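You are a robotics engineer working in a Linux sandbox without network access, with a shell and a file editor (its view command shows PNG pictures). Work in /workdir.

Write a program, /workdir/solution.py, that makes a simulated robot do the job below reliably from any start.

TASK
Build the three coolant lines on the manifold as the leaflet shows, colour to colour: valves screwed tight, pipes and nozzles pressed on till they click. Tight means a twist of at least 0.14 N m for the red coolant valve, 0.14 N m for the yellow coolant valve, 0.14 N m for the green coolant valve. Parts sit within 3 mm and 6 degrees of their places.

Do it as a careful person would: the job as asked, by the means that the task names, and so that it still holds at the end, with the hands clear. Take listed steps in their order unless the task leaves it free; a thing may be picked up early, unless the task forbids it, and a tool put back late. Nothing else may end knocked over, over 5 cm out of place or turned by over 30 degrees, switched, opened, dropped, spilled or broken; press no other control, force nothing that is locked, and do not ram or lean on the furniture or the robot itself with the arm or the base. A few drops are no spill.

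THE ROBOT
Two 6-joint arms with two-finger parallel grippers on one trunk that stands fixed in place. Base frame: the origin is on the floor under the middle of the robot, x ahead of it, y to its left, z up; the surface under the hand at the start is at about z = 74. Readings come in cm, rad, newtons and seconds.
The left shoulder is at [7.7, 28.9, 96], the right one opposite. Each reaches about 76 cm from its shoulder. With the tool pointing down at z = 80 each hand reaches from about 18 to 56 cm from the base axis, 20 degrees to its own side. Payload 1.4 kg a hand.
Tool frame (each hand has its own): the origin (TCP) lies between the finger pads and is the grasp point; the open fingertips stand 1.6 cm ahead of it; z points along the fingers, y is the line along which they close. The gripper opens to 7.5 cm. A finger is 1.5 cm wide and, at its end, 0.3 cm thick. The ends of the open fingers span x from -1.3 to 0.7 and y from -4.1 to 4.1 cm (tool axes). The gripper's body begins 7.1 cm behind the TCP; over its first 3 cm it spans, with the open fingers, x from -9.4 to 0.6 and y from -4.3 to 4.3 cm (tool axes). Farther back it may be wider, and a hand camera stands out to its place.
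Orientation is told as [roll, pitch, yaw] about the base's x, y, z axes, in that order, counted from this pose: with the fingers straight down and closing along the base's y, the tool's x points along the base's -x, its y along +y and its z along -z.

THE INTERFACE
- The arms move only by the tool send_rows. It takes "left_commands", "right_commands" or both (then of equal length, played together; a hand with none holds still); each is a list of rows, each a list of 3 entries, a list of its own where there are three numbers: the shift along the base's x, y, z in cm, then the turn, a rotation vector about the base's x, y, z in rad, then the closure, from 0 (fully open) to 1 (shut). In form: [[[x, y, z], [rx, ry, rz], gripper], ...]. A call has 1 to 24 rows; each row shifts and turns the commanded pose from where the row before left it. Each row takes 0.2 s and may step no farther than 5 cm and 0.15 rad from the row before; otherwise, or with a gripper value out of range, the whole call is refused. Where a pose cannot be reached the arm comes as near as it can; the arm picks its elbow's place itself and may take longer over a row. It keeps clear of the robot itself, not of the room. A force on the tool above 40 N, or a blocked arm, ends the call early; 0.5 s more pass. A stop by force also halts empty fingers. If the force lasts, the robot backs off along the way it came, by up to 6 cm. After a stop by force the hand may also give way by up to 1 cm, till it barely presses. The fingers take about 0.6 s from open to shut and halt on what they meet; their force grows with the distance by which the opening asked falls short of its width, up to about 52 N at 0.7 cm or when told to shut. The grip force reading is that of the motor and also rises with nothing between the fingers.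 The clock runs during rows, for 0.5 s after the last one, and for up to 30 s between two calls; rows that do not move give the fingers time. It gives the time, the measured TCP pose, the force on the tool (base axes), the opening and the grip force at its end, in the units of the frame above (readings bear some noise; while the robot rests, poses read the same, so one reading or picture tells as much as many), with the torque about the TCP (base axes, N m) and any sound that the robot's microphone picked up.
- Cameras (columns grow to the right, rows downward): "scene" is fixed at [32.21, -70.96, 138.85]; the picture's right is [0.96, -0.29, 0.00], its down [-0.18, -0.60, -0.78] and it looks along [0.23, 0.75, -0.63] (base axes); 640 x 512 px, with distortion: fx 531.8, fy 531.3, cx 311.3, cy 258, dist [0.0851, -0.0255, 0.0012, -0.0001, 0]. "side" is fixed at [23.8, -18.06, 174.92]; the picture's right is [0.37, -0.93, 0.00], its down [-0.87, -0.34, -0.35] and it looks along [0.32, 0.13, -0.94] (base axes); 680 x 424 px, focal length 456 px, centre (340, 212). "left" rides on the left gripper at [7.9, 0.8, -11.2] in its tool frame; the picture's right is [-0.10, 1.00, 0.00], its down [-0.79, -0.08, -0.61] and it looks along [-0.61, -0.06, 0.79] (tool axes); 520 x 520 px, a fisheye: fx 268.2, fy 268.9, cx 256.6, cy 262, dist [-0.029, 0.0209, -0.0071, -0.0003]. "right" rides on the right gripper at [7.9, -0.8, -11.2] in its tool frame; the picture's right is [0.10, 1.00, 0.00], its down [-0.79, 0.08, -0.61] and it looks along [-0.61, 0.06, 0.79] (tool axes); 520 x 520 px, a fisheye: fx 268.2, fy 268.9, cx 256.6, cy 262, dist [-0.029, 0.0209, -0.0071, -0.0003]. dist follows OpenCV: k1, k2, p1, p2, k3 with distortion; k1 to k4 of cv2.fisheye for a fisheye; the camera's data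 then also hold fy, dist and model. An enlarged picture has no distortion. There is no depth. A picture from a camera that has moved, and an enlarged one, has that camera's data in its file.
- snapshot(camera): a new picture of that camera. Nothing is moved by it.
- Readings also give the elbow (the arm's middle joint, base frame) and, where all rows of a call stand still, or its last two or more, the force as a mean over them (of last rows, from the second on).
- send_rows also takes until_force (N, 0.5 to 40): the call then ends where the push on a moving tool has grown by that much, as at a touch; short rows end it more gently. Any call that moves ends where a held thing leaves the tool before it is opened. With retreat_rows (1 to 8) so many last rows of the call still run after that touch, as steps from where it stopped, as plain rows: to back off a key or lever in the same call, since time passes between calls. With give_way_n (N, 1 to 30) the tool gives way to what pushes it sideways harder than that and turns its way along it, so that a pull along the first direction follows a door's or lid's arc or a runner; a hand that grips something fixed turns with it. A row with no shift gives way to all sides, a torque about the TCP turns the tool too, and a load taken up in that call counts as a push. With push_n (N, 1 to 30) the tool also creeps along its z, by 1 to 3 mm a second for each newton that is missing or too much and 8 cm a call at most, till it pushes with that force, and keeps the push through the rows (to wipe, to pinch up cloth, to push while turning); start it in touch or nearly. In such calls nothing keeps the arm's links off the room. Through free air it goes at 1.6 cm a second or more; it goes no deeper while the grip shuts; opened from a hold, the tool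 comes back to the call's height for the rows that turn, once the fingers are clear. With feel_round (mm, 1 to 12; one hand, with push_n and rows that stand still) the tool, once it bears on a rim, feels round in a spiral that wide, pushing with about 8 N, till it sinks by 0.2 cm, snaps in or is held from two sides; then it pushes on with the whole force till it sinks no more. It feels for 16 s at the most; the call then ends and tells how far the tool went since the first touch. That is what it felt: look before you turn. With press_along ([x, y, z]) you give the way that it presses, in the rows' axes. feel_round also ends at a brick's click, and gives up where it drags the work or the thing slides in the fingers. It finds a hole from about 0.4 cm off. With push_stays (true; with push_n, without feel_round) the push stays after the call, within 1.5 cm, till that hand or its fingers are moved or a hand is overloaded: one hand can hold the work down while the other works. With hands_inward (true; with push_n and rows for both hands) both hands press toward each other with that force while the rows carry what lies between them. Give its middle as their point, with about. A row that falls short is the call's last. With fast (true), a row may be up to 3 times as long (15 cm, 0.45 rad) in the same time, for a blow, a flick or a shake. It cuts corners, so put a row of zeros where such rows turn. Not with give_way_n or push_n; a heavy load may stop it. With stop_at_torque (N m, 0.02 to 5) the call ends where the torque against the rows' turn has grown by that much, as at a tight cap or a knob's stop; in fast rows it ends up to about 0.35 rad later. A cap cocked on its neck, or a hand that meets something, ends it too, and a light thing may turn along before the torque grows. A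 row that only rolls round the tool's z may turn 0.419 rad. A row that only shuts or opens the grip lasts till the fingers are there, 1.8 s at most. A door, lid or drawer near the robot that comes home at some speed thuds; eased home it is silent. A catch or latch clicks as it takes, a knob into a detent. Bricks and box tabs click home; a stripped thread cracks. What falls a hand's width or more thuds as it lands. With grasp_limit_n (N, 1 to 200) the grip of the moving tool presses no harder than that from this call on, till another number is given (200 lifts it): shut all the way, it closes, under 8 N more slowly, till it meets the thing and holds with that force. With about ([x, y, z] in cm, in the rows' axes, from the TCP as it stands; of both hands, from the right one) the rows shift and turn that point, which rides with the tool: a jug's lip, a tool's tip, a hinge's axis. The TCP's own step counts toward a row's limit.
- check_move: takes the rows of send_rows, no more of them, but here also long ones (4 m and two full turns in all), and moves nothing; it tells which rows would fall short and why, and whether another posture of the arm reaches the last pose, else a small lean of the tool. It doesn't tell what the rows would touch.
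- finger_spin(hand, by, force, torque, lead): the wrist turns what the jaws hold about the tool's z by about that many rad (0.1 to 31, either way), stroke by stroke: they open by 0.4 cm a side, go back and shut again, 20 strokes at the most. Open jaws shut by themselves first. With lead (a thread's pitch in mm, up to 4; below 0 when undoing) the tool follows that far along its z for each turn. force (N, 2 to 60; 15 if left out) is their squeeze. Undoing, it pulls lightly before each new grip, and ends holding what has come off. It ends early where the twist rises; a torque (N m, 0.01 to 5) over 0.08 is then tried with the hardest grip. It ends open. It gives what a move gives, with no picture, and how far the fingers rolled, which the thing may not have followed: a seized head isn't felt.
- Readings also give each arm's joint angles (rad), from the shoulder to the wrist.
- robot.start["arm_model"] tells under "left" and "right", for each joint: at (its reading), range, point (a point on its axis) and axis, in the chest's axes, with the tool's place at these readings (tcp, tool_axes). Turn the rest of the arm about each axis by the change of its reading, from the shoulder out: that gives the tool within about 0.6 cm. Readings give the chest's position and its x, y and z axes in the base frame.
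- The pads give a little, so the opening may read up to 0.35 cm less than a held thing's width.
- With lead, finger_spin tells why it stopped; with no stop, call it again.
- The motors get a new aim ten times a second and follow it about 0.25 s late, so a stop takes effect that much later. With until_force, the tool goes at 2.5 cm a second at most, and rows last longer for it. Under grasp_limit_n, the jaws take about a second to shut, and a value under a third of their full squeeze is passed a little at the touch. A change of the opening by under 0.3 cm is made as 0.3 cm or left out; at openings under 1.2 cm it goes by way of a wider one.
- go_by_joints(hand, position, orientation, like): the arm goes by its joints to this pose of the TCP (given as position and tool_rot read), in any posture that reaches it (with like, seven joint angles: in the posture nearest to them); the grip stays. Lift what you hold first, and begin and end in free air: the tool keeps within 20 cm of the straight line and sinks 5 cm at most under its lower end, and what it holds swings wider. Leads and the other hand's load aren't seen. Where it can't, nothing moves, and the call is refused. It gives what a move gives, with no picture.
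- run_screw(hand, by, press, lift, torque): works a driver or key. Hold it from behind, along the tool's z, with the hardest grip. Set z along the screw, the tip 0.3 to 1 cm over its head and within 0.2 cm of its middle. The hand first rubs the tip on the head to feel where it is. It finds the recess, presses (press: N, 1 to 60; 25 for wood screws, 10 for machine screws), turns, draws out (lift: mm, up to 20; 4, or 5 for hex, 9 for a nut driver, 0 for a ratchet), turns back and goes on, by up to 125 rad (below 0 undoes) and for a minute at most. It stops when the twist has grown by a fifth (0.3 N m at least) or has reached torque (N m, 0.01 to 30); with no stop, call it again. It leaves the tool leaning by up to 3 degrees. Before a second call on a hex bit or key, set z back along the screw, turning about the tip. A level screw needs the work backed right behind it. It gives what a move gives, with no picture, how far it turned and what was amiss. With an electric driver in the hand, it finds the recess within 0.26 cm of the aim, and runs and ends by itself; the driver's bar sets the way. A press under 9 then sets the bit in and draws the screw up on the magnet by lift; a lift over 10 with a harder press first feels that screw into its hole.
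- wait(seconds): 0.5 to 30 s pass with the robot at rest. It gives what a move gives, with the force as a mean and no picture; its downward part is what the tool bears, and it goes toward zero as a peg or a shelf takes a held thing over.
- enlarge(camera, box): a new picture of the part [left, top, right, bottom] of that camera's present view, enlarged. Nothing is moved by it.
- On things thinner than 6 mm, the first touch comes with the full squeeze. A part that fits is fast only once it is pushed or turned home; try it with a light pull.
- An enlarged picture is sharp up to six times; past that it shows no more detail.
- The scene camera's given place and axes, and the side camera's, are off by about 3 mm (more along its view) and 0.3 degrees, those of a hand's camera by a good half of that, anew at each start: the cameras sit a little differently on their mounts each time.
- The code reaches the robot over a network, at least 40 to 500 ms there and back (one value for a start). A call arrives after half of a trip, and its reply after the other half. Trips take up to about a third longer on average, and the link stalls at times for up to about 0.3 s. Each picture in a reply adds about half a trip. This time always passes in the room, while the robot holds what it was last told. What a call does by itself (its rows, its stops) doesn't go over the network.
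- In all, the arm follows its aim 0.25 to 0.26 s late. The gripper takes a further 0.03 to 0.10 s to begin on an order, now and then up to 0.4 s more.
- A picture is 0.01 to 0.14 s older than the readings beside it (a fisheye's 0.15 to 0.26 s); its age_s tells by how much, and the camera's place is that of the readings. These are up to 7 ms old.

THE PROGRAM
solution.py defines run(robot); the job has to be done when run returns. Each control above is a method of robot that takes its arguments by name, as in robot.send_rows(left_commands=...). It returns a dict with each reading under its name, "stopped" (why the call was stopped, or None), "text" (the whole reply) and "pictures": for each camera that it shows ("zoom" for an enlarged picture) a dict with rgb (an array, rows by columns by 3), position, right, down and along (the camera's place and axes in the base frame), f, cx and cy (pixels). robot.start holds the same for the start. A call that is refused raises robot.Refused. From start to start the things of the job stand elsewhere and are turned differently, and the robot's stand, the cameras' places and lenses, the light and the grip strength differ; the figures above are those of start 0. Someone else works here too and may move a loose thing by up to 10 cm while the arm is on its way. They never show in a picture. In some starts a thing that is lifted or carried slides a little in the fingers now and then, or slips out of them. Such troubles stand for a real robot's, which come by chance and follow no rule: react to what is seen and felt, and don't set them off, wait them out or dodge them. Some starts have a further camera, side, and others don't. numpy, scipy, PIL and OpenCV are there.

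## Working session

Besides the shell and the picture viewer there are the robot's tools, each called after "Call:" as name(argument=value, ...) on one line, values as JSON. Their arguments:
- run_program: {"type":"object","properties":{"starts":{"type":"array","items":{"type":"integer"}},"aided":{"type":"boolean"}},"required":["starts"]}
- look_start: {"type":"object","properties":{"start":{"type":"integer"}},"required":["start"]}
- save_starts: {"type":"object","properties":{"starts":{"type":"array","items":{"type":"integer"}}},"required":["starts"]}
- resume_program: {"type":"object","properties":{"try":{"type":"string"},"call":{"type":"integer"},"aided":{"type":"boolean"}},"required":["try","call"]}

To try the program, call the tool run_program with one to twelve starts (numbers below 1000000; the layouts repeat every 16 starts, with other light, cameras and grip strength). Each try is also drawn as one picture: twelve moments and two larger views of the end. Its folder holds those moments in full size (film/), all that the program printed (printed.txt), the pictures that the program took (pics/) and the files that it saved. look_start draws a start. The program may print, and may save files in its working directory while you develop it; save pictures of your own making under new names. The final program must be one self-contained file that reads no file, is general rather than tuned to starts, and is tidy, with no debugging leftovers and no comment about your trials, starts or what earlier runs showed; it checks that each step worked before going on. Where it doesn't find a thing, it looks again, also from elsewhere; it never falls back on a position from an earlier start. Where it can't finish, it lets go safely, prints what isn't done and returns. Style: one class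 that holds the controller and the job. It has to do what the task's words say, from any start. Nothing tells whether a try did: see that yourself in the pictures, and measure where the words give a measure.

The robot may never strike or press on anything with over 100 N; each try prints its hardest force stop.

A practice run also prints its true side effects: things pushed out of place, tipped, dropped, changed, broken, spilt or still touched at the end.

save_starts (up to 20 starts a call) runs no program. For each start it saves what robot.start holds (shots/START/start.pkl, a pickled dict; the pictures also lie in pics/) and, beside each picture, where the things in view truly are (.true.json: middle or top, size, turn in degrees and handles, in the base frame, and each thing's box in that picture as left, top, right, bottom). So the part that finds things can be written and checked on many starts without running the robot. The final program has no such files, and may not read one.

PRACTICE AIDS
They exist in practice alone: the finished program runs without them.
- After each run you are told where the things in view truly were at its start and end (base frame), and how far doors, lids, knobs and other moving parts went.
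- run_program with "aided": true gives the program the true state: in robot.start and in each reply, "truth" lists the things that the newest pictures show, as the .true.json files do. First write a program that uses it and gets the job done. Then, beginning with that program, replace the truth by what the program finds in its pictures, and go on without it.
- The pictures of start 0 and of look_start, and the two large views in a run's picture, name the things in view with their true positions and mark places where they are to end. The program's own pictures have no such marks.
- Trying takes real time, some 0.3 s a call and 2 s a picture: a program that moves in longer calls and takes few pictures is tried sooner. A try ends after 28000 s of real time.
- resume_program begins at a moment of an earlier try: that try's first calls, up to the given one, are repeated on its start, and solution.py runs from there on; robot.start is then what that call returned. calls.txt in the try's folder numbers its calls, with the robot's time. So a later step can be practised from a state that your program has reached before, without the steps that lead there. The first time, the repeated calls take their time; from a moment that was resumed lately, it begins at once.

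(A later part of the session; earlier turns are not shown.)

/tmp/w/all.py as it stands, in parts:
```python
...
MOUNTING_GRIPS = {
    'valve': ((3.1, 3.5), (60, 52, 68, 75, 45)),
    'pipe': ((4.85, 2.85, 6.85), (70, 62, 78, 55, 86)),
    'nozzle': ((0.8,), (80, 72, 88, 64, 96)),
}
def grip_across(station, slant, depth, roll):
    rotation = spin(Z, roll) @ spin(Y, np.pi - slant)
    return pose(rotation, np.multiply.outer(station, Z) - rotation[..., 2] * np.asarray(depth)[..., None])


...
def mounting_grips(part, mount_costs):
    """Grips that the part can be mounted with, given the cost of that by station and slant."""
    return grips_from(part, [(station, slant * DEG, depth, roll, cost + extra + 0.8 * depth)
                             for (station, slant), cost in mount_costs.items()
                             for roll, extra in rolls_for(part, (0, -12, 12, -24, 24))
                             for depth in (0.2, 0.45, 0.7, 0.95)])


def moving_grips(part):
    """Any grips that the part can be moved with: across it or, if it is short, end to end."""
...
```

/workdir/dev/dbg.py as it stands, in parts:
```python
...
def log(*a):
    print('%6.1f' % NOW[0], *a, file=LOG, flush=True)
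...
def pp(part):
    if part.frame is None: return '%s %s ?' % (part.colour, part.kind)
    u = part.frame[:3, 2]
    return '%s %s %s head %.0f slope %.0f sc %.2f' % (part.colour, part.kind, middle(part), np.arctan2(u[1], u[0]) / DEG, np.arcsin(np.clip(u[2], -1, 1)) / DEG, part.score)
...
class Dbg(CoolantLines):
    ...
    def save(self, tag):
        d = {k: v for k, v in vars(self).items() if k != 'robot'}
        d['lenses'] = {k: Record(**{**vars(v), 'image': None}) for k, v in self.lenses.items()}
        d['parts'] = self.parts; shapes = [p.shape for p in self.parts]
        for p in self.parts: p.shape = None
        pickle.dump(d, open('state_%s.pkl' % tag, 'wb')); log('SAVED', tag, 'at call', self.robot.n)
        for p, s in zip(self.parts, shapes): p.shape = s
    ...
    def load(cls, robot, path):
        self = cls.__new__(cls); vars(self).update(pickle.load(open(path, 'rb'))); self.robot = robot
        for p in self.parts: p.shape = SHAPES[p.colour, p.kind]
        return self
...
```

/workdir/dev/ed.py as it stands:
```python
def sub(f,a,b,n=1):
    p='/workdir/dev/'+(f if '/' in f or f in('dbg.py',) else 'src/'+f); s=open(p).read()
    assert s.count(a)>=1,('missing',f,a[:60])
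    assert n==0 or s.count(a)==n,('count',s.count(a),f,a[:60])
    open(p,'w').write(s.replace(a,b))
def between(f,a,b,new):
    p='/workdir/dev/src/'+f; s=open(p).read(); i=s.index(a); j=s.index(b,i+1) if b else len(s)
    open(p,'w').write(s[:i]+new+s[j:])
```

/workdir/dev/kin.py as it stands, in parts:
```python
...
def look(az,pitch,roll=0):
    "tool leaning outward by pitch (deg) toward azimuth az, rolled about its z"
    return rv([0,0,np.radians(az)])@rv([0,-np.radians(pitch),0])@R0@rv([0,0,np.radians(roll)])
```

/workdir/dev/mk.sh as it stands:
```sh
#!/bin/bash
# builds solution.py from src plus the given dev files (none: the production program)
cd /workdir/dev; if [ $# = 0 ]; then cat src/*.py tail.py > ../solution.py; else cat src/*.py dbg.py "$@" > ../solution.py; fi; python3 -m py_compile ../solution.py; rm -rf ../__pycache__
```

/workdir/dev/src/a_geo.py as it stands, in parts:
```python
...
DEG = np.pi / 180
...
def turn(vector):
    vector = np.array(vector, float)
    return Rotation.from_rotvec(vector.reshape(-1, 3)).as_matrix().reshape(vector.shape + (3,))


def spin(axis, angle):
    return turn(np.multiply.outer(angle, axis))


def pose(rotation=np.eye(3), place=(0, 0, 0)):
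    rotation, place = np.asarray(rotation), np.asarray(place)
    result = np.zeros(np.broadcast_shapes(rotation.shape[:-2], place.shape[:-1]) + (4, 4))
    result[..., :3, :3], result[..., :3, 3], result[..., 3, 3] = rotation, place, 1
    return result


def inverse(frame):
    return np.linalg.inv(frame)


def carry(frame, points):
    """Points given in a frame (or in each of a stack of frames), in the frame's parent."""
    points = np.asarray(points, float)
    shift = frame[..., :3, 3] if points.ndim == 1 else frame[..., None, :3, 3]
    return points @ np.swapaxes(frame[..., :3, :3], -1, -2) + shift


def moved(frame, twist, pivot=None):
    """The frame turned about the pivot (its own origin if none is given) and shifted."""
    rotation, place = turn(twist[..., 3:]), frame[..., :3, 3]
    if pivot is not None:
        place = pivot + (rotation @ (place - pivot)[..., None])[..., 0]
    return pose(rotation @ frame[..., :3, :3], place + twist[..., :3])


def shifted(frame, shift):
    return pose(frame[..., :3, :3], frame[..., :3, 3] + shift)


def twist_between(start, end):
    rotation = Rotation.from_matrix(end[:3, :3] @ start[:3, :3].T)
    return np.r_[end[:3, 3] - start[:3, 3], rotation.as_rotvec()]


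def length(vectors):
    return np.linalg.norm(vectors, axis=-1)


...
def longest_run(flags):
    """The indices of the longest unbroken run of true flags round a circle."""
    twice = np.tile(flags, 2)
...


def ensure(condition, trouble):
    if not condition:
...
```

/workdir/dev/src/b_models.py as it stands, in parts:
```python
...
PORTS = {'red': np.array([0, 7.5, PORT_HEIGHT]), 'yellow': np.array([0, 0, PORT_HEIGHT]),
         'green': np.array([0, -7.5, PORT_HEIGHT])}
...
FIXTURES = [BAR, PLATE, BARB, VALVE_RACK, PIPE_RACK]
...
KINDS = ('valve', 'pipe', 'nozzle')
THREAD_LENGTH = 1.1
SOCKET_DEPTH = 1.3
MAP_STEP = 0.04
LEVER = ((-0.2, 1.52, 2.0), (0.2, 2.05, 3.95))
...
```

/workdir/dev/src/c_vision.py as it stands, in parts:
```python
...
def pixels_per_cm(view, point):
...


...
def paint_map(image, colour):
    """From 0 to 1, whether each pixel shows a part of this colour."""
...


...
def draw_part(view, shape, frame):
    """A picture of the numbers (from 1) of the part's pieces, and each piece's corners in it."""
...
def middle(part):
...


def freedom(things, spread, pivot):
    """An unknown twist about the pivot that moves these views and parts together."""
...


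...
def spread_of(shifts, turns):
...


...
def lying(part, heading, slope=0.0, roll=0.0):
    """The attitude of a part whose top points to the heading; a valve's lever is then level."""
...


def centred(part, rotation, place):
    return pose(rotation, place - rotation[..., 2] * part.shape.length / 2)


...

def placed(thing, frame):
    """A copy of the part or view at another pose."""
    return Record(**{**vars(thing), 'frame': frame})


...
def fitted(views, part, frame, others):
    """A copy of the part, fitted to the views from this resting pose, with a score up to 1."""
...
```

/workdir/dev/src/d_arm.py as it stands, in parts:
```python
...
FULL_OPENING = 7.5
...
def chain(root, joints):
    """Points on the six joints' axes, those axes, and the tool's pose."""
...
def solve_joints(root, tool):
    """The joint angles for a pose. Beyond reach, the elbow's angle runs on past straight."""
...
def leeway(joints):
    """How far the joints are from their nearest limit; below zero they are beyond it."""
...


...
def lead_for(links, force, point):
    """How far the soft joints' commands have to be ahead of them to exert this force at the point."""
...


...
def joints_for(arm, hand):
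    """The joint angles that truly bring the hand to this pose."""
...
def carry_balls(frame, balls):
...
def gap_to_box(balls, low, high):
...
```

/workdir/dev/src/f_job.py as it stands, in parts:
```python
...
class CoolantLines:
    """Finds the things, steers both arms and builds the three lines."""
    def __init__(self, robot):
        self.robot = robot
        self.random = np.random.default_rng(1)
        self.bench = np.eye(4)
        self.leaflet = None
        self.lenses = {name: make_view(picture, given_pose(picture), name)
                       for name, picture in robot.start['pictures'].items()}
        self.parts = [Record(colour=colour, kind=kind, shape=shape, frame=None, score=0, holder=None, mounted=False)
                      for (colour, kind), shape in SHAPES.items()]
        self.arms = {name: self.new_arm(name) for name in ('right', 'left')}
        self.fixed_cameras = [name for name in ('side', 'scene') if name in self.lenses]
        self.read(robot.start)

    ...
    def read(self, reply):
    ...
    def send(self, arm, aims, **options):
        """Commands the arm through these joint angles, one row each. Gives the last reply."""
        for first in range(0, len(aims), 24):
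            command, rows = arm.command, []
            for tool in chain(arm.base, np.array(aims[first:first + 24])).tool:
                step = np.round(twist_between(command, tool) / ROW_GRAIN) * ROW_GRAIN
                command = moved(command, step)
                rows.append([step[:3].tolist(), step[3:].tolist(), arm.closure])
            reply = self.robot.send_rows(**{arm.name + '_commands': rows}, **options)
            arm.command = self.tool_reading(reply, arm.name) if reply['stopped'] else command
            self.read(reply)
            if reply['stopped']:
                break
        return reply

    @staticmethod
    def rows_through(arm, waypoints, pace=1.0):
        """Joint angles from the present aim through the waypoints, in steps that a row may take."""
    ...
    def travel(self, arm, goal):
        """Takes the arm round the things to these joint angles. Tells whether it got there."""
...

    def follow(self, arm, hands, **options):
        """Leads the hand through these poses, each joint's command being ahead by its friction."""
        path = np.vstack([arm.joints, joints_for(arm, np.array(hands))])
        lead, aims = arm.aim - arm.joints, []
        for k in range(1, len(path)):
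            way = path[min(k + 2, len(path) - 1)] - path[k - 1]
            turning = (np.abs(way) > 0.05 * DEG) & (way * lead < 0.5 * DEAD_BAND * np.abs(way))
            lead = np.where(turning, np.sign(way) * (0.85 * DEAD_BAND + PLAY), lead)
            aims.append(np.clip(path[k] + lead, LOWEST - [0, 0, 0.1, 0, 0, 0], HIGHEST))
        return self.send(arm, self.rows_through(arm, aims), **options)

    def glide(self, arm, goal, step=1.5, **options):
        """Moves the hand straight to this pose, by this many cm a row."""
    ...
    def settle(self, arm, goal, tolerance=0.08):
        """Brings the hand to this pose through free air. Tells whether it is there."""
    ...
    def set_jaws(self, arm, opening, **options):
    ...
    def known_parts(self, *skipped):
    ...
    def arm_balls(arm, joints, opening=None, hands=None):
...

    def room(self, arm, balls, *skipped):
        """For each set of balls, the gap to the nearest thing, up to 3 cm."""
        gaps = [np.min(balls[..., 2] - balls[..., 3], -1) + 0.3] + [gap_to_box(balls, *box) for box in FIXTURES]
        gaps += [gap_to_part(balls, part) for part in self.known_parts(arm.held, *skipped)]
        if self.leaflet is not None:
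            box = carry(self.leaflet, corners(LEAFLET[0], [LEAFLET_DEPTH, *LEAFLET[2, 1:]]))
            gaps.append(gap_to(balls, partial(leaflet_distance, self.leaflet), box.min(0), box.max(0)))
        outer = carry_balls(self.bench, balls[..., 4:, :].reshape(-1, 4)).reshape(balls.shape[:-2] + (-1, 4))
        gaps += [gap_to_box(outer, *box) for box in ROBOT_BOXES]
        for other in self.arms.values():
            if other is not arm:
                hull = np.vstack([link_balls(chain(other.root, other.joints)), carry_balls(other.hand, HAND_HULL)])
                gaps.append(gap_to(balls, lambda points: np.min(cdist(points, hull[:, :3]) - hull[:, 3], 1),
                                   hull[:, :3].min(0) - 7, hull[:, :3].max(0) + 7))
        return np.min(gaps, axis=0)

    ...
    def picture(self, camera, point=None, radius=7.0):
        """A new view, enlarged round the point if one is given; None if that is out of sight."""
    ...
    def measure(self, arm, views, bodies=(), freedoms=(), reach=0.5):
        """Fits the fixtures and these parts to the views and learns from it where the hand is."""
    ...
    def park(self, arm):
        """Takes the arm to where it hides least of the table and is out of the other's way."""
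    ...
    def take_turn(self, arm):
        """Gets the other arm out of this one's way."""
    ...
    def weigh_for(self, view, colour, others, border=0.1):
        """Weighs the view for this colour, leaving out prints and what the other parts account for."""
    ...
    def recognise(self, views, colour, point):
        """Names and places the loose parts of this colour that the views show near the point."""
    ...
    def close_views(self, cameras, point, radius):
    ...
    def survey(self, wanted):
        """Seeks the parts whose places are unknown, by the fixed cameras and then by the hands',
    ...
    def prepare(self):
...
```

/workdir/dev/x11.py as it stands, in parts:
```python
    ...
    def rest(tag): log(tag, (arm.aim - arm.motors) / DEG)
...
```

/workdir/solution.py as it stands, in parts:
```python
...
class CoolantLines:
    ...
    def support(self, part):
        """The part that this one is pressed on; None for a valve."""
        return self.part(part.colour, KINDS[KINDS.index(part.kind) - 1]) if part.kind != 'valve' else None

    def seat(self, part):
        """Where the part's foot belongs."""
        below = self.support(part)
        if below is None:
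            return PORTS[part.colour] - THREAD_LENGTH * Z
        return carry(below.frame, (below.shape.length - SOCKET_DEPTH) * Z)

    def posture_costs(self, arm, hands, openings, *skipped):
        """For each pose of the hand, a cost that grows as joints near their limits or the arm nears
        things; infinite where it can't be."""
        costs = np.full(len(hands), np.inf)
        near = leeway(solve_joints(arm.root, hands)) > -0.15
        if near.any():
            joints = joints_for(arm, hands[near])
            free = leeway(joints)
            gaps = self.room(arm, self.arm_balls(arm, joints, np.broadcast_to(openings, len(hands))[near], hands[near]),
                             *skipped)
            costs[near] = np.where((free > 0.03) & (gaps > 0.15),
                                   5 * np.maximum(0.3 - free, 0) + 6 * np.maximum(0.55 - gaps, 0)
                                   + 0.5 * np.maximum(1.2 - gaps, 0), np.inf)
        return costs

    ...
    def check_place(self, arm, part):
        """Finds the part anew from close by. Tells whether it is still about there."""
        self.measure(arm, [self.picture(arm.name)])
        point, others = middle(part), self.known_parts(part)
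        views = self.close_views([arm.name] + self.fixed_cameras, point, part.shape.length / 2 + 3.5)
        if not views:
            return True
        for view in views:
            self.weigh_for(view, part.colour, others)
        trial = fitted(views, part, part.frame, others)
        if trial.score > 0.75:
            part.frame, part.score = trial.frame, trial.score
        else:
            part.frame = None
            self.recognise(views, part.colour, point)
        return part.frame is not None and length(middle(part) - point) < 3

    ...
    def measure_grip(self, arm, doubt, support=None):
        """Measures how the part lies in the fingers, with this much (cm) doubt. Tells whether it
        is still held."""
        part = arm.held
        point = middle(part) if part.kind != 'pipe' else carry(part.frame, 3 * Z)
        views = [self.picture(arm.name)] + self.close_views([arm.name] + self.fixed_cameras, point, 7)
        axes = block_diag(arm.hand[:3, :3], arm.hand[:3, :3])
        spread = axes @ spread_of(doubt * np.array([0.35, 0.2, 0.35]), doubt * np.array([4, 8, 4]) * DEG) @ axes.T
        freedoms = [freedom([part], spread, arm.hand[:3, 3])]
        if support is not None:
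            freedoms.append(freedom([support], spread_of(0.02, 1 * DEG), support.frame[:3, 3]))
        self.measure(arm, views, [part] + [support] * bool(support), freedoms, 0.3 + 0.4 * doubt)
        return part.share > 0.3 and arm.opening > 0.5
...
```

```bash
cd /workdir/dev; cat > src/g_job.py <<'EOF'

    # ------------------------------------------------------------ planning

    def part(self, colour, kind):
        return next(part for part in self.parts if (part.colour, part.kind) == (colour, kind))

    def support(self, part):
        """The part that this one is pressed on; None for a valve."""
        return self.part(part.colour, KINDS[KINDS.index(part.kind) - 1]) if part.kind != 'valve' else None

    def seat(self, part):
        """Where the part's foot belongs."""
        below = self.support(part)
        if below is None:
            return PORTS[part.colour] - THREAD_LENGTH * Z
        if not below.mounted:
            return self.seat(below) + (below.shape.length - SOCKET_DEPTH) * Z
        return carry(below.frame, (below.shape.length - SOCKET_DEPTH) * Z)

    def posture_costs(self, arm, hands, openings, *skipped):
        """For each pose of the hand, a cost that grows as joints near their limits or the arm nears
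        things; infinite where it can't be."""
        costs = np.full(len(hands), np.inf)
        near = leeway(solve_joints(arm.root, hands)) > -0.15
        if near.any():
            joints = joints_for(arm, hands[near])
            free = leeway(joints)
            balls = self.arm_balls(arm, joints, np.broadcast_to(openings, len(hands))[near], hands[near])
            gaps = self.room(arm, balls, *skipped)
            costs[near] = np.where((free > 0.03) & (gaps > 0.15),
                                   5 * np.maximum(0.3 - free, 0) + 6 * np.maximum(0.55 - gaps, 0)
                                   + 0.5 * np.maximum(1.2 - gaps, 0), np.inf)
        return costs

    def mounting_poses(self, arm, part, grip, width):
        """The part's seated poses, turned clockwise all round, and their costs with this grip."""
        seats = pose(spin(Z, np.arange(0, -360, -10) * DEG), self.seat(part))
        hands = seats @ grip
        costs = np.maximum(self.posture_costs(arm, hands, width + 1.5, part),
                           self.posture_costs(arm, shifted(hands, 3.5 * Z), width + 1.5, part))
        return seats, costs + 0.8 * np.abs(solve_joints(arm.root, hands)[:, 5])

    def mounting_costs(self, arm, part):
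        """The stations and slants of the grips that the arm can mount the part with, and their costs."""
        stations, slants = MOUNTING_GRIPS[part.kind]
        costs = {(station, slant): 0.25 * (i + j) + self.mounting_poses(
            arm, part, grip_across(station, slant * DEG, 0.5, 0.0), 2.6)[1].min()
                 for i, station in enumerate(stations) for j, slant in enumerate(slants)}
        return {key: cost for key, cost in costs.items() if cost < np.inf}

    def plan_pick(self, arm, part, grips, near=None):
        """The best way for the arm to take the part with one of these grips, if there is any; given
        a pose of the hand, grips near it are preferred."""
        hands, plans = part.frame @ grips.poses, []
        ways = -hands[:, :3, 2] if part.frame[2, 2] > 0.8 else np.tile(Z, (len(hands), 1))
        detours = 0 if near is None else length((hands - near).reshape(-1, 16) * np.tile([1, 1, 1, 0.2], 4))
        for spare, extra in ((1.8, 0), (0.9, 0.8)):
            openings = np.minimum(grips.widths + spare, FULL_OPENING)
            costs = grips.costs + extra + detours + self.posture_costs(arm, hands, openings)
            plans += [Record(arm=arm, hand=hands[i], way=ways[i], opening=openings[i], width=grips.widths[i],
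                             cost=costs[i]) for i in np.argsort(costs)[:40] if costs[i] < np.inf]
        for plan in sorted(plans, key=lambda plan: plan.cost):
            approach = shifted(plan.hand, np.outer((1, 2, 3.5, 5.5), plan.way))
            if (self.posture_costs(arm, approach, plan.opening).max() < np.inf
                    and self.posture_costs(arm, plan.hand[None], plan.width, part)[0] < np.inf):
                return plan
        return None

    def best_pick(self, part, grips_for, arms=None):
        """The best plan of any arm. It keeps the function that gives the arm's grips of the part."""
        plans = [self.plan_pick(arm, part, grips_for(arm)) for arm in arms or self.arms.values()]
        plan = min(filter(None, plans), key=lambda plan: plan.cost, default=None)
        if plan:
            plan.grips_for = grips_for
        return plan

    def plan_mounting_pick(self, part):
        costs = {name: self.mounting_costs(arm, part) for name, arm in self.arms.items()}
        arms = [arm for name, arm in self.arms.items() if costs[name]]
        ensure(arms, 'no arm gets at its place')
        return self.best_pick(part, lambda arm: mounting_grips(part, costs[arm.name]), arms)

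    def plan_moving_pick(self, part):
        return self.best_pick(part, lambda arm: moving_grips(part))

    def free_places(self, arm, part):
        """Poses in which the part could lie on free table, and what each costs the arm that takes
        it from there to mount it."""
        radius = max(3.5, part.shape.length / 2)
        spots = np.array(list(product(range(-30, 19, 3), range(-45, 46, 3), [radius])))
        spots = spots[np.abs(length(spots[:, :2] - arm.root[:2, 3]) - 40) < 12]
        gaps = self.room(arm, np.c_[spots, spots[:, 2]][:, None] + [0, 0, 0, 0], floor=False)
        spots, gaps = spots[gaps > 1.2], gaps[gaps > 1.2]
        headings = lying(part, np.arange(0, 360, 15) * DEG)
        places = centred(part, headings, spots[:, None] * [1, 1, 0] + part.shape.height * Z).reshape(-1, 4, 4)
        costs = np.full(len(places), 12.0)
        for other in self.arms.values():
            for (station, slant), cost in self.mounting_costs(other, part).items():
                joints = solve_joints(other.root, places @ grip_across(station, slant * DEG, 0.5, 0.0))
                costs = np.minimum(costs, cost + 12 * np.maximum(0.45 - leeway(joints), 0) + 0.4 * np.abs(joints[:, 5]))
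        return places, costs + np.repeat(1.5 * (3 - gaps), len(headings))

    def plan_put_down(self, arm):
        """Poses of the hand that lay the held part on the table, best first."""
        part, grip = arm.held, inverse(arm.grip)
        places, costs = self.free_places(arm, part)
        vertices, hands, totals = np.vstack([solid for _, solid in part.shape.solids]), [], []
        for tilt in np.arange(-45, 46, 15) * DEG:
            rolled = places @ pose(spin(Z, tilt - np.arctan2(grip[1, 2], grip[0, 2])))
            lever = rolled[0, 2, 1] * (part.kind == 'valve')
            if lever > -0.45:
                hands.append(shifted(rolled, (0.1 - carry(rolled[0], vertices)[:, 2].min()) * Z) @ grip)
                totals.append(costs + abs(tilt) + 2 * abs(lever))
        hands, totals = np.concatenate(hands), np.concatenate(totals)
        totals += 12 * np.maximum(0.35 - leeway(solve_joints(arm.root, hands)), 0)
        best = np.argsort(totals)[:600]
        totals = totals[best] + np.maximum(*(self.posture_costs(arm, shifted(hands[best], rise * Z), arm.opening + 1.5)
                                             for rise in (0.25, 5)))
        return hands[best[np.argsort(totals)[:np.sum(totals < np.inf)]]]

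    # ------------------------------------------------------------ picking and putting down

    def go_to(self, arm, hand):
        ensure(self.travel(arm, joints_for(arm, hand)), 'the arm found no free way')

    def check_place(self, arm, part):
        """Finds the part anew from close by."""
        self.measure(arm, [self.picture(arm.name)])
        point, others = middle(part), self.known_parts(part)
        views = self.close_views([arm.name] + self.fixed_cameras, point, part.shape.length / 2 + 3.5)
        for view in views:
            self.weigh_for(view, part.colour, others)
        trial = fitted(views, part, part.frame, others)
        if trial.score > 0.72:
            part.frame, part.score = trial.frame, trial.score
        else:
            part.frame = None
            self.recognise(views, part.colour, point)
        ensure(part.frame is not None and length(middle(part) - point) < 3, 'it is no longer where it was seen')

    def pick(self, part, plan):
        """Takes the part and lifts it. The plan is made anew after each look. Gives the arm."""
        arm, grips_for = plan.arm, plan.grips_for
        self.take_turn(arm)
        self.set_jaws(arm, plan.opening)
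        self.go_to(arm, shifted(plan.hand, 5.5 * plan.way))
        for height in (5.5, 3.0):
            self.glide(arm, shifted(plan.hand, height * plan.way))
            self.check_place(arm, part)
            plan = self.plan_pick(arm, part, grips_for(arm), plan.hand)
            ensure(plan, 'it can not be gripped as it lies')
            twist = twist_between(arm.hand, shifted(plan.hand, height * plan.way))
            if length(twist[3:]) > 0.3 or length(twist[:3]) > 2:
                self.go_to(arm, shifted(plan.hand, 5.5 * plan.way))
        self.set_jaws(arm, plan.opening)
        self.settle(arm, shifted(plan.hand, 2.6 * plan.way), 0.15)
        for height in (0.5, 0, 0):
            self.glide(arm, shifted(plan.hand, height * plan.way), 0.7)
        self.set_jaws(arm, 0)
        if abs(arm.opening + 0.15 - plan.width) > 0.9:
            self.set_jaws(arm, plan.opening)
            self.glide(arm, shifted(arm.hand, 5.5 * plan.way))
            ensure(False, 'the fingers missed it')
        arm.held, part.holder, arm.grip = part, arm.name, inverse(plan.hand) @ part.frame
        self.glide(arm, shifted(arm.hand, 4 * Z), 1.0)
        self.measure_grip(arm, 1.0)
        return arm

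    def measure_grip(self, arm, doubt, support=None):
        """Measures how the part lies in the fingers, with this much (cm) doubt."""
        part = arm.held
        point = middle(part) if part.kind != 'pipe' else carry(part.frame, 3 * Z)
        views = [self.picture(arm.name)] + self.close_views([arm.name] + self.fixed_cameras, point, 7)
        axes = block_diag(arm.hand[:3, :3], arm.hand[:3, :3])
        spread = axes @ spread_of(doubt * np.array([0.35, 0.2, 0.35]), doubt * np.array([4, 8, 4]) * DEG) @ axes.T
        freedoms = [freedom([part], spread, arm.hand[:3, 3])]
        if support is not None:
            freedoms.append(freedom([support], spread_of(0.02, 0.3 * DEG), support.frame[:3, 3]))
        self.measure(arm, views, [part] + [support] * bool(support), freedoms, 0.3 + 0.4 * doubt)
        ensure(part.share > 0.3, 'it has shifted in the fingers')

    def let_go(self, arm, way):
        """Opens the fingers and draws the hand back this way."""
        part, arm.held, part.holder = arm.held, None, None
        self.set_jaws(arm, arm.opening + 1.6)
        self.glide(arm, shifted(arm.hand, way), 1.0)

    def put_down(self, arm):
        """Lays the held part where it can best be taken for mounting."""
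        for hand in self.plan_put_down(arm)[:40:8]:
            if self.travel(arm, joints_for(arm, shifted(hand, 4 * Z))):
                for height in (0.6, 0):
                    self.glide(arm, shifted(hand, height * Z), 0.7)
                return self.let_go(arm, 5 * Z)
        ensure(False, 'no place was found to lay it')

    # ------------------------------------------------------------ mounting

    def insert(self, arm, seat, mouth, rest):
        """Lowers the held part toward its seated pose, past the mouth (of the port or over the
        ball) at this height above it and down to where it comes to rest."""
        part, support = arm.held, self.support(arm.held)
        self.go_to(arm, shifted(seat, (mouth + 2.5) * Z) @ inverse(arm.grip))
        self.measure_grip(arm, 0.8, support)
        for _ in range(6):
            self.settle(arm, shifted(seat, (mouth + 1.0) * Z) @ inverse(arm.grip), 0.25)
            self.measure_grip(arm, 0.4, support)
            for _ in range(4):
                self.glide(arm, shifted(seat, (mouth + 0.5) * Z) @ inverse(arm.grip))
                if length((part.frame - seat)[:2, 3]) < 0.1:
                    break
            self.glide(arm, shifted(seat, rest * Z) @ inverse(arm.grip), 0.3)
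            self.glide(arm, shifted(seat, (rest - 0.2) * Z) @ inverse(arm.grip), 0.3)
            if (part.frame - seat)[2, 3] < 0.5 * (mouth + rest):
                return
        ensure(False, 'it does not go into its place')

    def push(self, arm, force):
        """Pushes the held part down with this force for a moment. Gives the sounds that were heard."""
        start = arm.aim
        ramp = self.rows_through(arm, [start + lead_for(chain(arm.root, arm.joints), -force * Z, arm.held.frame[:3, 3])])
        return self.send(arm, [*ramp, ramp[-1], ramp[-1], *ramp[-2::-1], start, start])['text']

    def press_on(self, arm):
        """Presses the held pipe or nozzle on its ball till it clicks."""
        part = arm.held
        seats, costs = self.mounting_poses(arm, part, inverse(arm.grip), arm.opening)
        ensure(costs.min() < np.inf, 'it can not be mounted with this grip')
        seat = seats[costs.argmin()]
        self.insert(arm, seat, SOCKET_DEPTH, 0.25)
        for force in (18, 23, 28):
            part.mounted = 'heard: snap' in self.push(arm, force)
            self.glide(arm, seat @ inverse(arm.grip))
            if part.mounted:
                part.frame = seat
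                return self.let_go(arm, -5 * arm.hand[:3, 2])
            self.measure_grip(arm, 0.6, self.support(part))
        ensure(False, 'it did not click')

    def start_thread(self, arm):
        """Sets the held valve into its port and gives it a first turn."""
        valve = arm.held
        seats, costs = self.mounting_poses(arm, valve, inverse(arm.grip), arm.opening)
        seats = seats[longest_run(costs < costs.min() + 1.2)]
        ensure(len(seats) > 2, 'it can not be mounted with this grip')
        self.insert(arm, seats[0], THREAD_LENGTH, THREAD_LEFT)
        self.follow(arm, shifted(seats, THREAD_LEFT * Z) @ inverse(arm.grip), force=-5 * Z)
        self.glide(arm, shifted(seats[-1], THREAD_LEFT * Z) @ inverse(arm.grip))
        valve.frame = shifted(seats[-1], THREAD_LEFT * Z)
        self.let_go(arm, 5 * Z)
        valve.screwing = arm

    def look_at_valve(self, arm, valve):
        """Measures how deep the valve is in its port and where its lever points."""
        views = self.close_views([arm.name] + self.fixed_cameras, middle(valve), 7)
        turns = np.arange(-180, 180, 8) * DEG
        frames = valve.frame @ pose(spin(Z, turns))
        scores = sum(lever_scores(view, valve, frames) for view in views) - 0.05 * turns ** 2
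        valve.frame = frames[scores.argmax()]
        spread = spread_of([1e-3, 1e-3, 0.15], [1e-4, 1e-4, 5 * DEG])
        self.measure(arm, views, [valve], [freedom([valve], spread, valve.frame[:3, 3])], 0.4)

    def plan_sweep(self, arm, valve):
        """Poses of the hand round the valve's body, along the longest clockwise turn that it can make."""
        sweeps = []
        for lean in (20, 30, 40, 50):
            hands = pose(spin(Z, np.arange(0, -360, -5) * DEG), self.seat(valve)) @ grip_across(3.6, lean * DEG, 0.3, 0.0)
            sweeps.append(hands[longest_run(self.posture_costs(arm, hands, SWEEP_OPENING, valve) < 0.8)])
        return max(sweeps, key=len)

    def tighten(self, valve):
        """Screws the valve in, stroke by stroke, till it withstands the full twist."""
        arm = valve.screwing
        self.take_turn(arm)
        sweep = self.plan_sweep(arm, valve)
        ensure(len(sweep) > 20, 'the hand has no room to turn it')
        self.set_jaws(arm, SWEEP_OPENING)
        self.go_to(arm, shifted(sweep[0], 5 * Z))
        self.look_at_valve(arm, valve)
        ensure(valve.share > 0.4, 'it does not stand in its port')
        now = 0
        for _ in range(24):
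            hands = shifted(sweep, valve.frame[:3, 3] - self.seat(valve))
            first = np.argmax(np.abs(hands[:, :3, 1] @ valve.frame[:3, 1]) < np.sin(20 * DEG))
            self.follow(arm, hands[np.linspace(now, first, abs(now - first) // 2 + 2).astype(int)])
            self.glide(arm, hands[first])
            self.set_jaws(arm, 0)
            held = inverse(arm.hand) @ valve.frame
            stopped = self.follow(arm, hands[first + 1:], stop_at_torque=TWIST)['stopped']
            turned = twist_between(valve.frame, arm.hand @ held)[3:]
            valve.frame = valve.frame @ pose(spin(Z, turned[2]))
            valve.mounted = bool(stopped) and self.withstands_twist(arm, valve)
            self.set_jaws(arm, SWEEP_OPENING)
            if valve.mounted:
                self.glide(arm, shifted(arm.hand, 5 * Z))
                self.look_at_valve(arm, valve)
                valve.mounted = valve.frame[2, 3] - self.seat(valve)[2] < 0.12
                return ensure(valve.mounted, 'it is stuck above its seat')
            now = np.argmax(hands[:, :3, 1] @ arm.hand[:3, 1])
            self.follow(arm, hands[np.linspace(now, 0, now // 2 + 2).astype(int)])
            now = 0
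            self.look_at_valve(arm, valve)
        ensure(False, 'it does not get tight')

    def withstands_twist(self, arm, valve):
        """Twists the gripped valve on a little at a time. Tells whether it took the full twist."""
        start, axis, twist = arm.hand, valve.frame[:3, 3], 0
        for angle in np.arange(3, 16, 3) * DEG:
            self.follow(arm, [moved(start, np.r_[0, 0, 0, -angle * Z], axis)])
            self.send(arm, [arm.aim] * 3)
            twist = arm.load[5] + np.cross(arm.hand[:3, 3] - axis, arm.load[:3])[2] / 100
            if twist > TWIST:
                break
        self.send(arm, [arm.motors])
        return twist > TWIST

    # ------------------------------------------------------------ the whole job

    def advance(self, part):
        """Takes the next step with this part: finds it, gets it handy, sets it in or tightens it."""
        if part.screwing:
            return self.tighten(part)
        ensure(part.frame is not None or self.survey([part]), 'it was not found')
        direct = self.plan_mounting_pick(part)
        moving = None if direct and (direct.cost < 3 or part.moves) else self.plan_moving_pick(part)
        if direct and not (moving and moving.cost + 3 < direct.cost):
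            arm = self.pick(part, direct)
            return self.start_thread(arm) if part.kind == 'valve' else self.press_on(arm)
        ensure(moving, 'no hand can take it')
        self.put_down(self.pick(part, moving))
        part.moves += 1

    def recover(self):
        """Lays down what a hand still holds and takes the hands clear."""
        for arm in self.arms.values():
            if arm.held:
                self.glide(arm, shifted(arm.hand, 3 * Z))
                self.put_down(arm)

    def build(self):
        self.prepare()
        for kind in KINDS:
            parts = sorted((part for part in self.parts if part.kind == kind),
                           key=lambda part: self.seat(part)[2] + part.shape.length)
            for part in parts * 3:
                below = self.support(part)
                for _ in range(6):
                    if part.mounted or below and not below.mounted:
                        break
                    try:
                        self.advance(part)
                    except RuntimeError as trouble:
                        print(f'The {part.colour} {part.kind}: {trouble}.')
                        self.recover()
                        break
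        for arm in self.arms.values():
            self.park(arm)
        for part in self.parts:
            if not part.mounted:
                print(f'Not done: the {part.colour} {part.kind} is not mounted.')
EOF
cat > tail.py <<'EOF'


def run(robot):
    CoolantLines(robot).build()
EOF
python3 - <<'EOF'
from ed import *
sub('b_models.py', "SOCKET_DEPTH = 1.3\n", "THREAD_LEFT = 0.4\nSOCKET_DEPTH = 1.3\nTWIST = 0.26\nSWEEP_OPENING = 5.8\n")
sub('f_job.py', "holder=None, mounted=False)", "holder=None, mounted=False,\n                             screwing=None, moves=0)")
sub('f_job.py', "def follow(self, arm, hands, **options):", "def follow(self, arm, hands, force=np.zeros(3), **options):")
sub('f_job.py', '''        return self.send(arm, self.rows_through(arm, aims), **options)

    def glide''', '''        links = chain(arm.root, path[1:])
        return self.send(arm, self.rows_through(arm, aims + lead_for(links, force, links.tool[:, :3, 3])), **options)

    def glide''')
sub('f_job.py', "def room(self, arm, balls, *skipped):", "def room(self, arm, balls, *skipped, floor=True):")
sub('f_job.py', "gaps = [np.min(balls[..., 2] - balls[..., 3], -1) + 0.3] + [gap_to_box(balls, *box) for box in FIXTURES]", "gaps = [np.min(balls[..., 2] - balls[..., 3], -1) + 0.3] * floor + [gap_to_box(balls, *box) for box in FIXTURES]")
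sub('f_job.py', "outer = carry_balls(self.bench, balls[..., 4:, :].reshape(-1, 4)).reshape(balls.shape[:-2] + (-1, 4))", "outer = carry_balls(self.bench, balls[..., 4 * floor:, :])")
sub('g_job.py', "np.c_[spots, spots[:, 2]][:, None] + [0, 0, 0, 0]", "np.c_[spots, spots[:, 2]][:, None]")
sub('f_job.py', '''            self.read(reply)
            if reply['stopped']:
''', '''            self.read(reply)
            if arm.held and arm.opening < 0.3:
                arm.held.frame = arm.held.holder = arm.held = None
                ensure(False, 'it slipped out of the fingers')
            if reply['stopped']:
''')
sub('c_vision.py', "def placed(thing, frame):", '''def lever_scores(view, valve, frames):
    """For each pose of the valve, by how many cm2 its lever is more black than not in the view."""
    brightness = view.image.max(-1)
    black = np.clip((0.52 - brightness / np.median(brightness)) * 6 + 0.5, 0, 1) * (1 - paint_map(view.image, valve.colour))
    evidence = (2 * black - 1) * (view.hidden == 0) / pixels_per_cm(view, middle(valve)) ** 2
    lever = np.array([False] + [paint == 'black' for paint, _ in valve.shape.solids])
    return np.array([evidence[lever[draw_part(view, valve.shape, frame)[0]]].sum() for frame in frames])


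def placed(thing, frame):''')
sub('c_vision.py', "return pose(rotation, place - rotation[..., 2] * part.shape.length / 2)", "return pose(rotation, place - rotation[..., 2] * part.shape.length / 2)")
EOF
cat > x1.py <<'EOF'
@guarded
def run(robot):
    job = Dbg(robot); ok = job.prepare(); ok = job.survey(job.parts)
    for p in job.parts: log(pp(p))
    for a in job.arms.values(): job.park(a)
    job.save('survey'); print(ok)
EOF
./mk.sh x1.py
```

```text
(no output)
```

Call:
run_program(starts=[0,1,2,3,4,5,6,7])

```text
start 0: the program ran to its end; ended at 67 s after 42 calls; force stops 0; side effects: none; picture: runs/023_start0/film.png
truly, at the start (base frame, cm): red coolant valve middle [71.9, 25.8, 75.2], turned 127.0 degrees; short jointed pipe middle [39.1, -28.8, 75.2], turned -160.0 degrees; red needle nozzle middle [57.2, 4.9, 74.9], turned 101.0 degrees; yellow coolant valve middle [55.7, 37.3, 75.2], turned 11.0 degrees; long jointed pipe middle [52.5, -27.4, 81.1], turned -90.0 degrees; yellow wide nozzle middle [37.1, 2.6, 75.1], turned 126.0 degrees; green coolant valve middle [49.8, 6.7, 75.2], turned -82.0 degrees; medium jointed pipe middle [52.5, -34.0, 80.1], turned -90.0 degrees; green shower nozzle middle [35.9, 9.2, 75.4], turned -53.0 degrees
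truly, at the end (base frame, cm): red coolant valve middle [71.9, 25.8, 75.2], turned 127.0 degrees; short jointed pipe middle [39.1, -28.8, 75.2], turned -160.0 degrees; red needle nozzle middle [57.2, 4.9, 74.9], turned 101.0 degrees; yellow coolant valve middle [55.7, 37.3, 75.2], turned 11.0 degrees; long jointed pipe middle [52.5, -27.4, 81.1], turned -90.0 degrees; yellow wide nozzle middle [37.1, 2.6, 75.1], turned 126.0 degrees; green coolant valve middle [49.8, 6.7, 75.2], turned -82.0 degrees; medium jointed pipe middle [52.5, -34.0, 80.1], turned -90.0 degrees; green shower nozzle middle [35.9, 9.2, 75.4], turned -53.0 degrees
True

start 1: the program ran to its end; ended at 68 s after 43 calls; force stops 0; side effects: none; picture: runs/023_start1/film.png
truly, at the start (base frame, cm): red coolant valve middle [68.0, 19.4, 75.2], turned -136.0 degrees; short jointed pipe middle [31.3, -21.7, 75.2], turned 72.0 degrees; red needle nozzle middle [48.1, 26.3, 74.9], turned 126.0 degrees; yellow coolant valve middle [60.4, -13.8, 75.2], turned 179.0 degrees; long jointed pipe middle [52.5, -27.4, 81.1], turned -90.0 degrees; yellow wide nozzle middle [55.9, 30.4, 75.1], turned 10.0 degrees; green coolant valve middle [36.7, 9.3, 75.2], turned -12.0 degrees; medium jointed pipe middle [52.5, -34.0, 80.1], turned -90.0 degrees; green shower nozzle middle [58.4, -0.1, 75.4], turned -80.0 degrees
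truly, at the end (base frame, cm): red coolant valve middle [68.0, 19.4, 75.2], turned -136.0 degrees; short jointed pipe middle [31.3, -21.7, 75.2], turned 72.0 degrees; red needle nozzle middle [48.1, 26.3, 74.9], turned 126.0 degrees; yellow coolant valve middle [60.4, -13.8, 75.2], turned 179.0 degrees; long jointed pipe middle [52.5, -27.4, 81.1], turned -90.0 degrees; yellow wide nozzle middle [55.9, 30.4, 75.1], turned 10.0 degrees; green coolant valve middle [36.7, 9.3, 75.2], turned -12.0 degrees; medium jointed pipe middle [52.5, -34.0, 80.1], turned -90.0 degrees; green shower nozzle middle [58.4, -0.1, 75.4], turned -80.0 degrees
True

start 2: the program ran to its end; ended at 78 s after 42 calls; force stops 0; side effects: none; picture: runs/023_start2/film.png
truly, at the start (base frame, cm): red coolant valve middle [46.0, 13.0, 75.2], turned 141.0 degrees; short jointed pipe middle [58.6, -22.0, 75.2], turned -162.0 degrees; red needle nozzle middle [57.5, -15.4, 74.9], turned -58.0 degrees; yellow coolant valve middle [52.7, 6.3, 75.6], turned 133.0 degrees; long jointed pipe middle [52.5, -27.4, 81.1], turned -90.0 degrees; yellow wide nozzle middle [39.7, 20.0, 75.1], turned -32.0 degrees; green coolant valve middle [40.3, -2.2, 75.2], turned 10.0 degrees; medium jointed pipe middle [52.5, -34.0, 80.1], turned -90.0 degrees; green shower nozzle middle [61.2, 22.4, 75.4], turned 179.0 degrees
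truly, at the end (base frame, cm): red coolant valve middle [46.0, 13.0, 75.2], turned 141.0 degrees; short jointed pipe middle [58.6, -22.0, 75.2], turned -162.0 degrees; red needle nozzle middle [57.5, -15.4, 74.9], turned -58.0 degrees; yellow coolant valve middle [52.7, 6.3, 75.6], turned 133.0 degrees; long jointed pipe middle [52.5, -27.4, 81.1], turned -90.0 degrees; yellow wide nozzle middle [39.7, 20.0, 75.1], turned -32.0 degrees; green coolant valve middle [40.3, -2.2, 75.2], turned 10.0 degrees; medium jointed pipe middle [52.5, -34.0, 80.1], turned -90.0 degrees; green shower nozzle middle [61.2, 22.4, 75.4], turned 179.0 degrees
True

start 3: the program ran to its end; ended at 167 s after 113 calls; force stops 0; side effects: none; picture: runs/023_start3/film.png
truly, at the start (base frame, cm): red coolant valve middle [44.3, -27.6, 75.2], turned -139.0 degrees; short jointed pipe middle [2.7, -53.1, 75.2], turned -112.0 degrees; red needle nozzle middle [48.1, 2.9, 74.9], turned 111.0 degrees; yellow coolant valve middle [58.3, -23.6, 75.2], turned -40.0 degrees; long jointed pipe middle [21.3, -53.0, 81.1], turned -135.0 degrees; yellow wide nozzle middle [42.4, -8.3, 75.1], turned 145.0 degrees; green coolant valve middle [73.6, -37.7, 75.2], turned -85.0 degrees; medium jointed pipe middle [16.6, -57.6, 80.1], turned -135.0 degrees; green shower nozzle middle [35.3, -49.9, 75.4], turned -88.0 degrees; leaflet middle [52.1, -55.4, 87.3], turned -134.0 degrees
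truly, at the end (base frame, cm): red coolant valve middle [44.3, -27.6, 75.2], turned -139.0 degrees; short jointed pipe middle [2.7, -53.1, 75.2], turned -112.0 degrees; red needle nozzle middle [48.1, 2.9, 74.9], turned 111.0 degrees; yellow coolant valve middle [58.3, -23.6, 75.2], turned -40.0 degrees; long jointed pipe middle [21.3, -53.0, 81.1], turned -135.0 degrees; yellow wide nozzle middle [42.4, -8.3, 75.1], turned 145.0 degrees; green coolant valve middle [73.6, -37.7, 75.2], turned -85.0 degrees; medium jointed pipe middle [16.6, -57.6, 80.1], turned -135.0 degrees; green shower nozzle middle [35.3, -49.9, 75.4], turned -88.0 degrees
False

start 4: the program ran to its end; ended at 155 s after 96 calls; force stops 0; side effects: none; picture: runs/023_start4/film.png
truly, at the start (base frame, cm): red coolant valve middle [71.9, 13.1, 75.2], turned 18.0 degrees; short jointed pipe middle [45.0, -58.7, 75.2], turned 107.0 degrees; red needle nozzle middle [64.0, -6.8, 74.9], turned 94.0 degrees; yellow coolant valve middle [43.7, -25.2, 75.2], turned 163.0 degrees; long jointed pipe middle [52.5, -32.4, 81.1], turned -90.0 degrees; yellow wide nozzle middle [55.6, -11.0, 75.1], turned 177.0 degrees; green coolant valve middle [54.9, 32.1, 75.2], turned 31.0 degrees; medium jointed pipe middle [52.5, -39.0, 80.1], turned -90.0 degrees; green shower nozzle middle [43.8, -11.7, 75.4], turned 62.0 degrees
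truly, at the end (base frame, cm): red coolant valve middle [71.9, 13.1, 75.2], turned 18.0 degrees; short jointed pipe middle [45.0, -58.7, 75.2], turned 107.0 degrees; red needle nozzle middle [64.0, -6.8, 74.9], turned 94.0 degrees; yellow coolant valve middle [43.7, -25.2, 75.2], turned 163.0 degrees; long jointed pipe middle [52.5, -32.4, 81.1], turned -90.0 degrees; yellow wide nozzle middle [55.6, -11.0, 75.1], turned 177.0 degrees; green coolant valve middle [54.9, 32.1, 75.2], turned 31.0 degrees; medium jointed pipe middle [52.5, -39.0, 80.1], turned -90.0 degrees; green shower nozzle middle [43.8, -11.7, 75.4], turned 62.0 degrees
False

start 5: the program ran to its end; ended at 78 s after 44 calls; force stops 0; side effects: none; picture: runs/023_start5/film.png
truly, at the start (base frame, cm): red coolant valve middle [52.7, 12.7, 77.5], turned 162.0 degrees; short jointed pipe middle [61.7, -31.5, 75.2], turned -148.0 degrees; red needle nozzle middle [63.7, -8.0, 74.9], turned 69.0 degrees; yellow coolant valve middle [39.8, 11.2, 75.2], turned 149.0 degrees; long jointed pipe middle [52.5, -27.4, 81.1], turned -90.0 degrees; yellow wide nozzle middle [56.3, -8.8, 75.1], turned -19.0 degrees; green coolant valve middle [46.6, 21.8, 75.2], turned 54.0 degrees; medium jointed pipe middle [52.5, -34.0, 80.1], turned -90.0 degrees; green shower nozzle middle [61.3, 19.5, 75.4], turned -162.0 degrees
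truly, at the end (base frame, cm): red coolant valve middle [52.7, 12.7, 77.5], turned 162.0 degrees; short jointed pipe middle [61.7, -31.5, 75.2], turned -148.0 degrees; red needle nozzle middle [63.7, -8.0, 74.9], turned 69.0 degrees; yellow coolant valve middle [39.8, 11.2, 75.2], turned 149.0 degrees; long jointed pipe middle [52.5, -27.4, 81.1], turned -90.0 degrees; yellow wide nozzle middle [56.3, -8.8, 75.1], turned -19.0 degrees; green coolant valve middle [46.6, 21.8, 75.2], turned 54.0 degrees; medium jointed pipe middle [52.5, -34.0, 80.1], turned -90.0 degrees; green shower nozzle middle [61.3, 19.5, 75.4], turned -162.0 degrees
True

start 6: the program ran to its end; ended at 74 s after 40 calls; force stops 0; side effects: none; picture: runs/023_start6/film.png
truly, at the start (base frame, cm): red coolant valve middle [64.4, 19.3, 75.2], turned -129.0 degrees; short jointed pipe middle [58.9, -30.3, 75.2], turned -55.0 degrees; red needle nozzle middle [57.2, -24.6, 74.9], turned -6.0 degrees; yellow coolant valve middle [43.7, -10.7, 75.5], turned 169.0 degrees; long jointed pipe middle [52.5, -37.4, 81.1], turned -90.0 degrees; yellow wide nozzle middle [57.5, -19.1, 75.1], turned -132.0 degrees; green coolant valve middle [36.2, 15.5, 75.2], turned 121.0 degrees; medium jointed pipe middle [52.5, -44.0, 80.1], turned -90.0 degrees; green shower nozzle middle [46.6, -0.3, 75.4], turned -131.0 degrees
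truly, at the end (base frame, cm): red coolant valve middle [64.4, 19.3, 75.2], turned -129.0 degrees; short jointed pipe middle [58.9, -30.3, 75.2], turned -55.0 degrees; red needle nozzle middle [57.2, -24.6, 74.9], turned -6.0 degrees; yellow coolant valve middle [43.7, -10.7, 75.5], turned 169.0 degrees; long jointed pipe middle [52.5, -37.4, 81.1], turned -90.0 degrees; yellow wide nozzle middle [57.5, -19.1, 75.1], turned -132.0 degrees; green coolant valve middle [36.2, 15.5, 75.2], turned 121.0 degrees; medium jointed pipe middle [52.5, -44.0, 80.1], turned -90.0 degrees; green shower nozzle middle [46.6, -0.3, 75.4], turned -131.0 degrees
True

start 7: the program ran to its end; ended at 66 s after 43 calls; force stops 0; side effects: none; picture: runs/023_start7/film.png
truly, at the start (base frame, cm): red coolant valve middle [55.0, 7.3, 75.5], turned 74.0 degrees; short jointed pipe middle [47.2, -31.1, 75.6], turned 106.0 degrees; red needle nozzle middle [34.9, 18.5, 74.9], turned -122.0 degrees; yellow coolant valve middle [79.3, 23.5, 75.2], turned -13.0 degrees; long jointed pipe middle [52.5, -27.4, 81.1], turned -90.0 degrees; yellow wide nozzle middle [68.0, 26.2, 75.1], turned -76.0 degrees; green coolant valve middle [68.6, 17.7, 75.2], turned -120.0 degrees; medium jointed pipe middle [52.5, -34.0, 80.1], turned -90.0 degrees; green shower nozzle middle [58.5, 24.9, 75.4], turned -128.0 degrees
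truly, at the end (base frame, cm): red coolant valve middle [55.0, 7.3, 75.5], turned 74.0 degrees; short jointed pipe middle [47.2, -31.1, 75.6], turned 106.0 degrees; red needle nozzle middle [34.9, 18.5, 74.9], turned -122.0 degrees; yellow coolant valve middle [79.3, 23.5, 75.2], turned -13.0 degrees; long jointed pipe middle [52.5, -27.4, 81.1], turned -90.0 degrees; yellow wide nozzle middle [68.0, 26.2, 75.1], turned -76.0 degrees; green coolant valve middle [68.6, 17.7, 75.2], turned -120.0 degrees; medium jointed pipe middle [52.5, -34.0, 80.1], turned -90.0 degrees; green shower nozzle middle [58.5, 24.9, 75.4], turned -128.0 degrees
True
```

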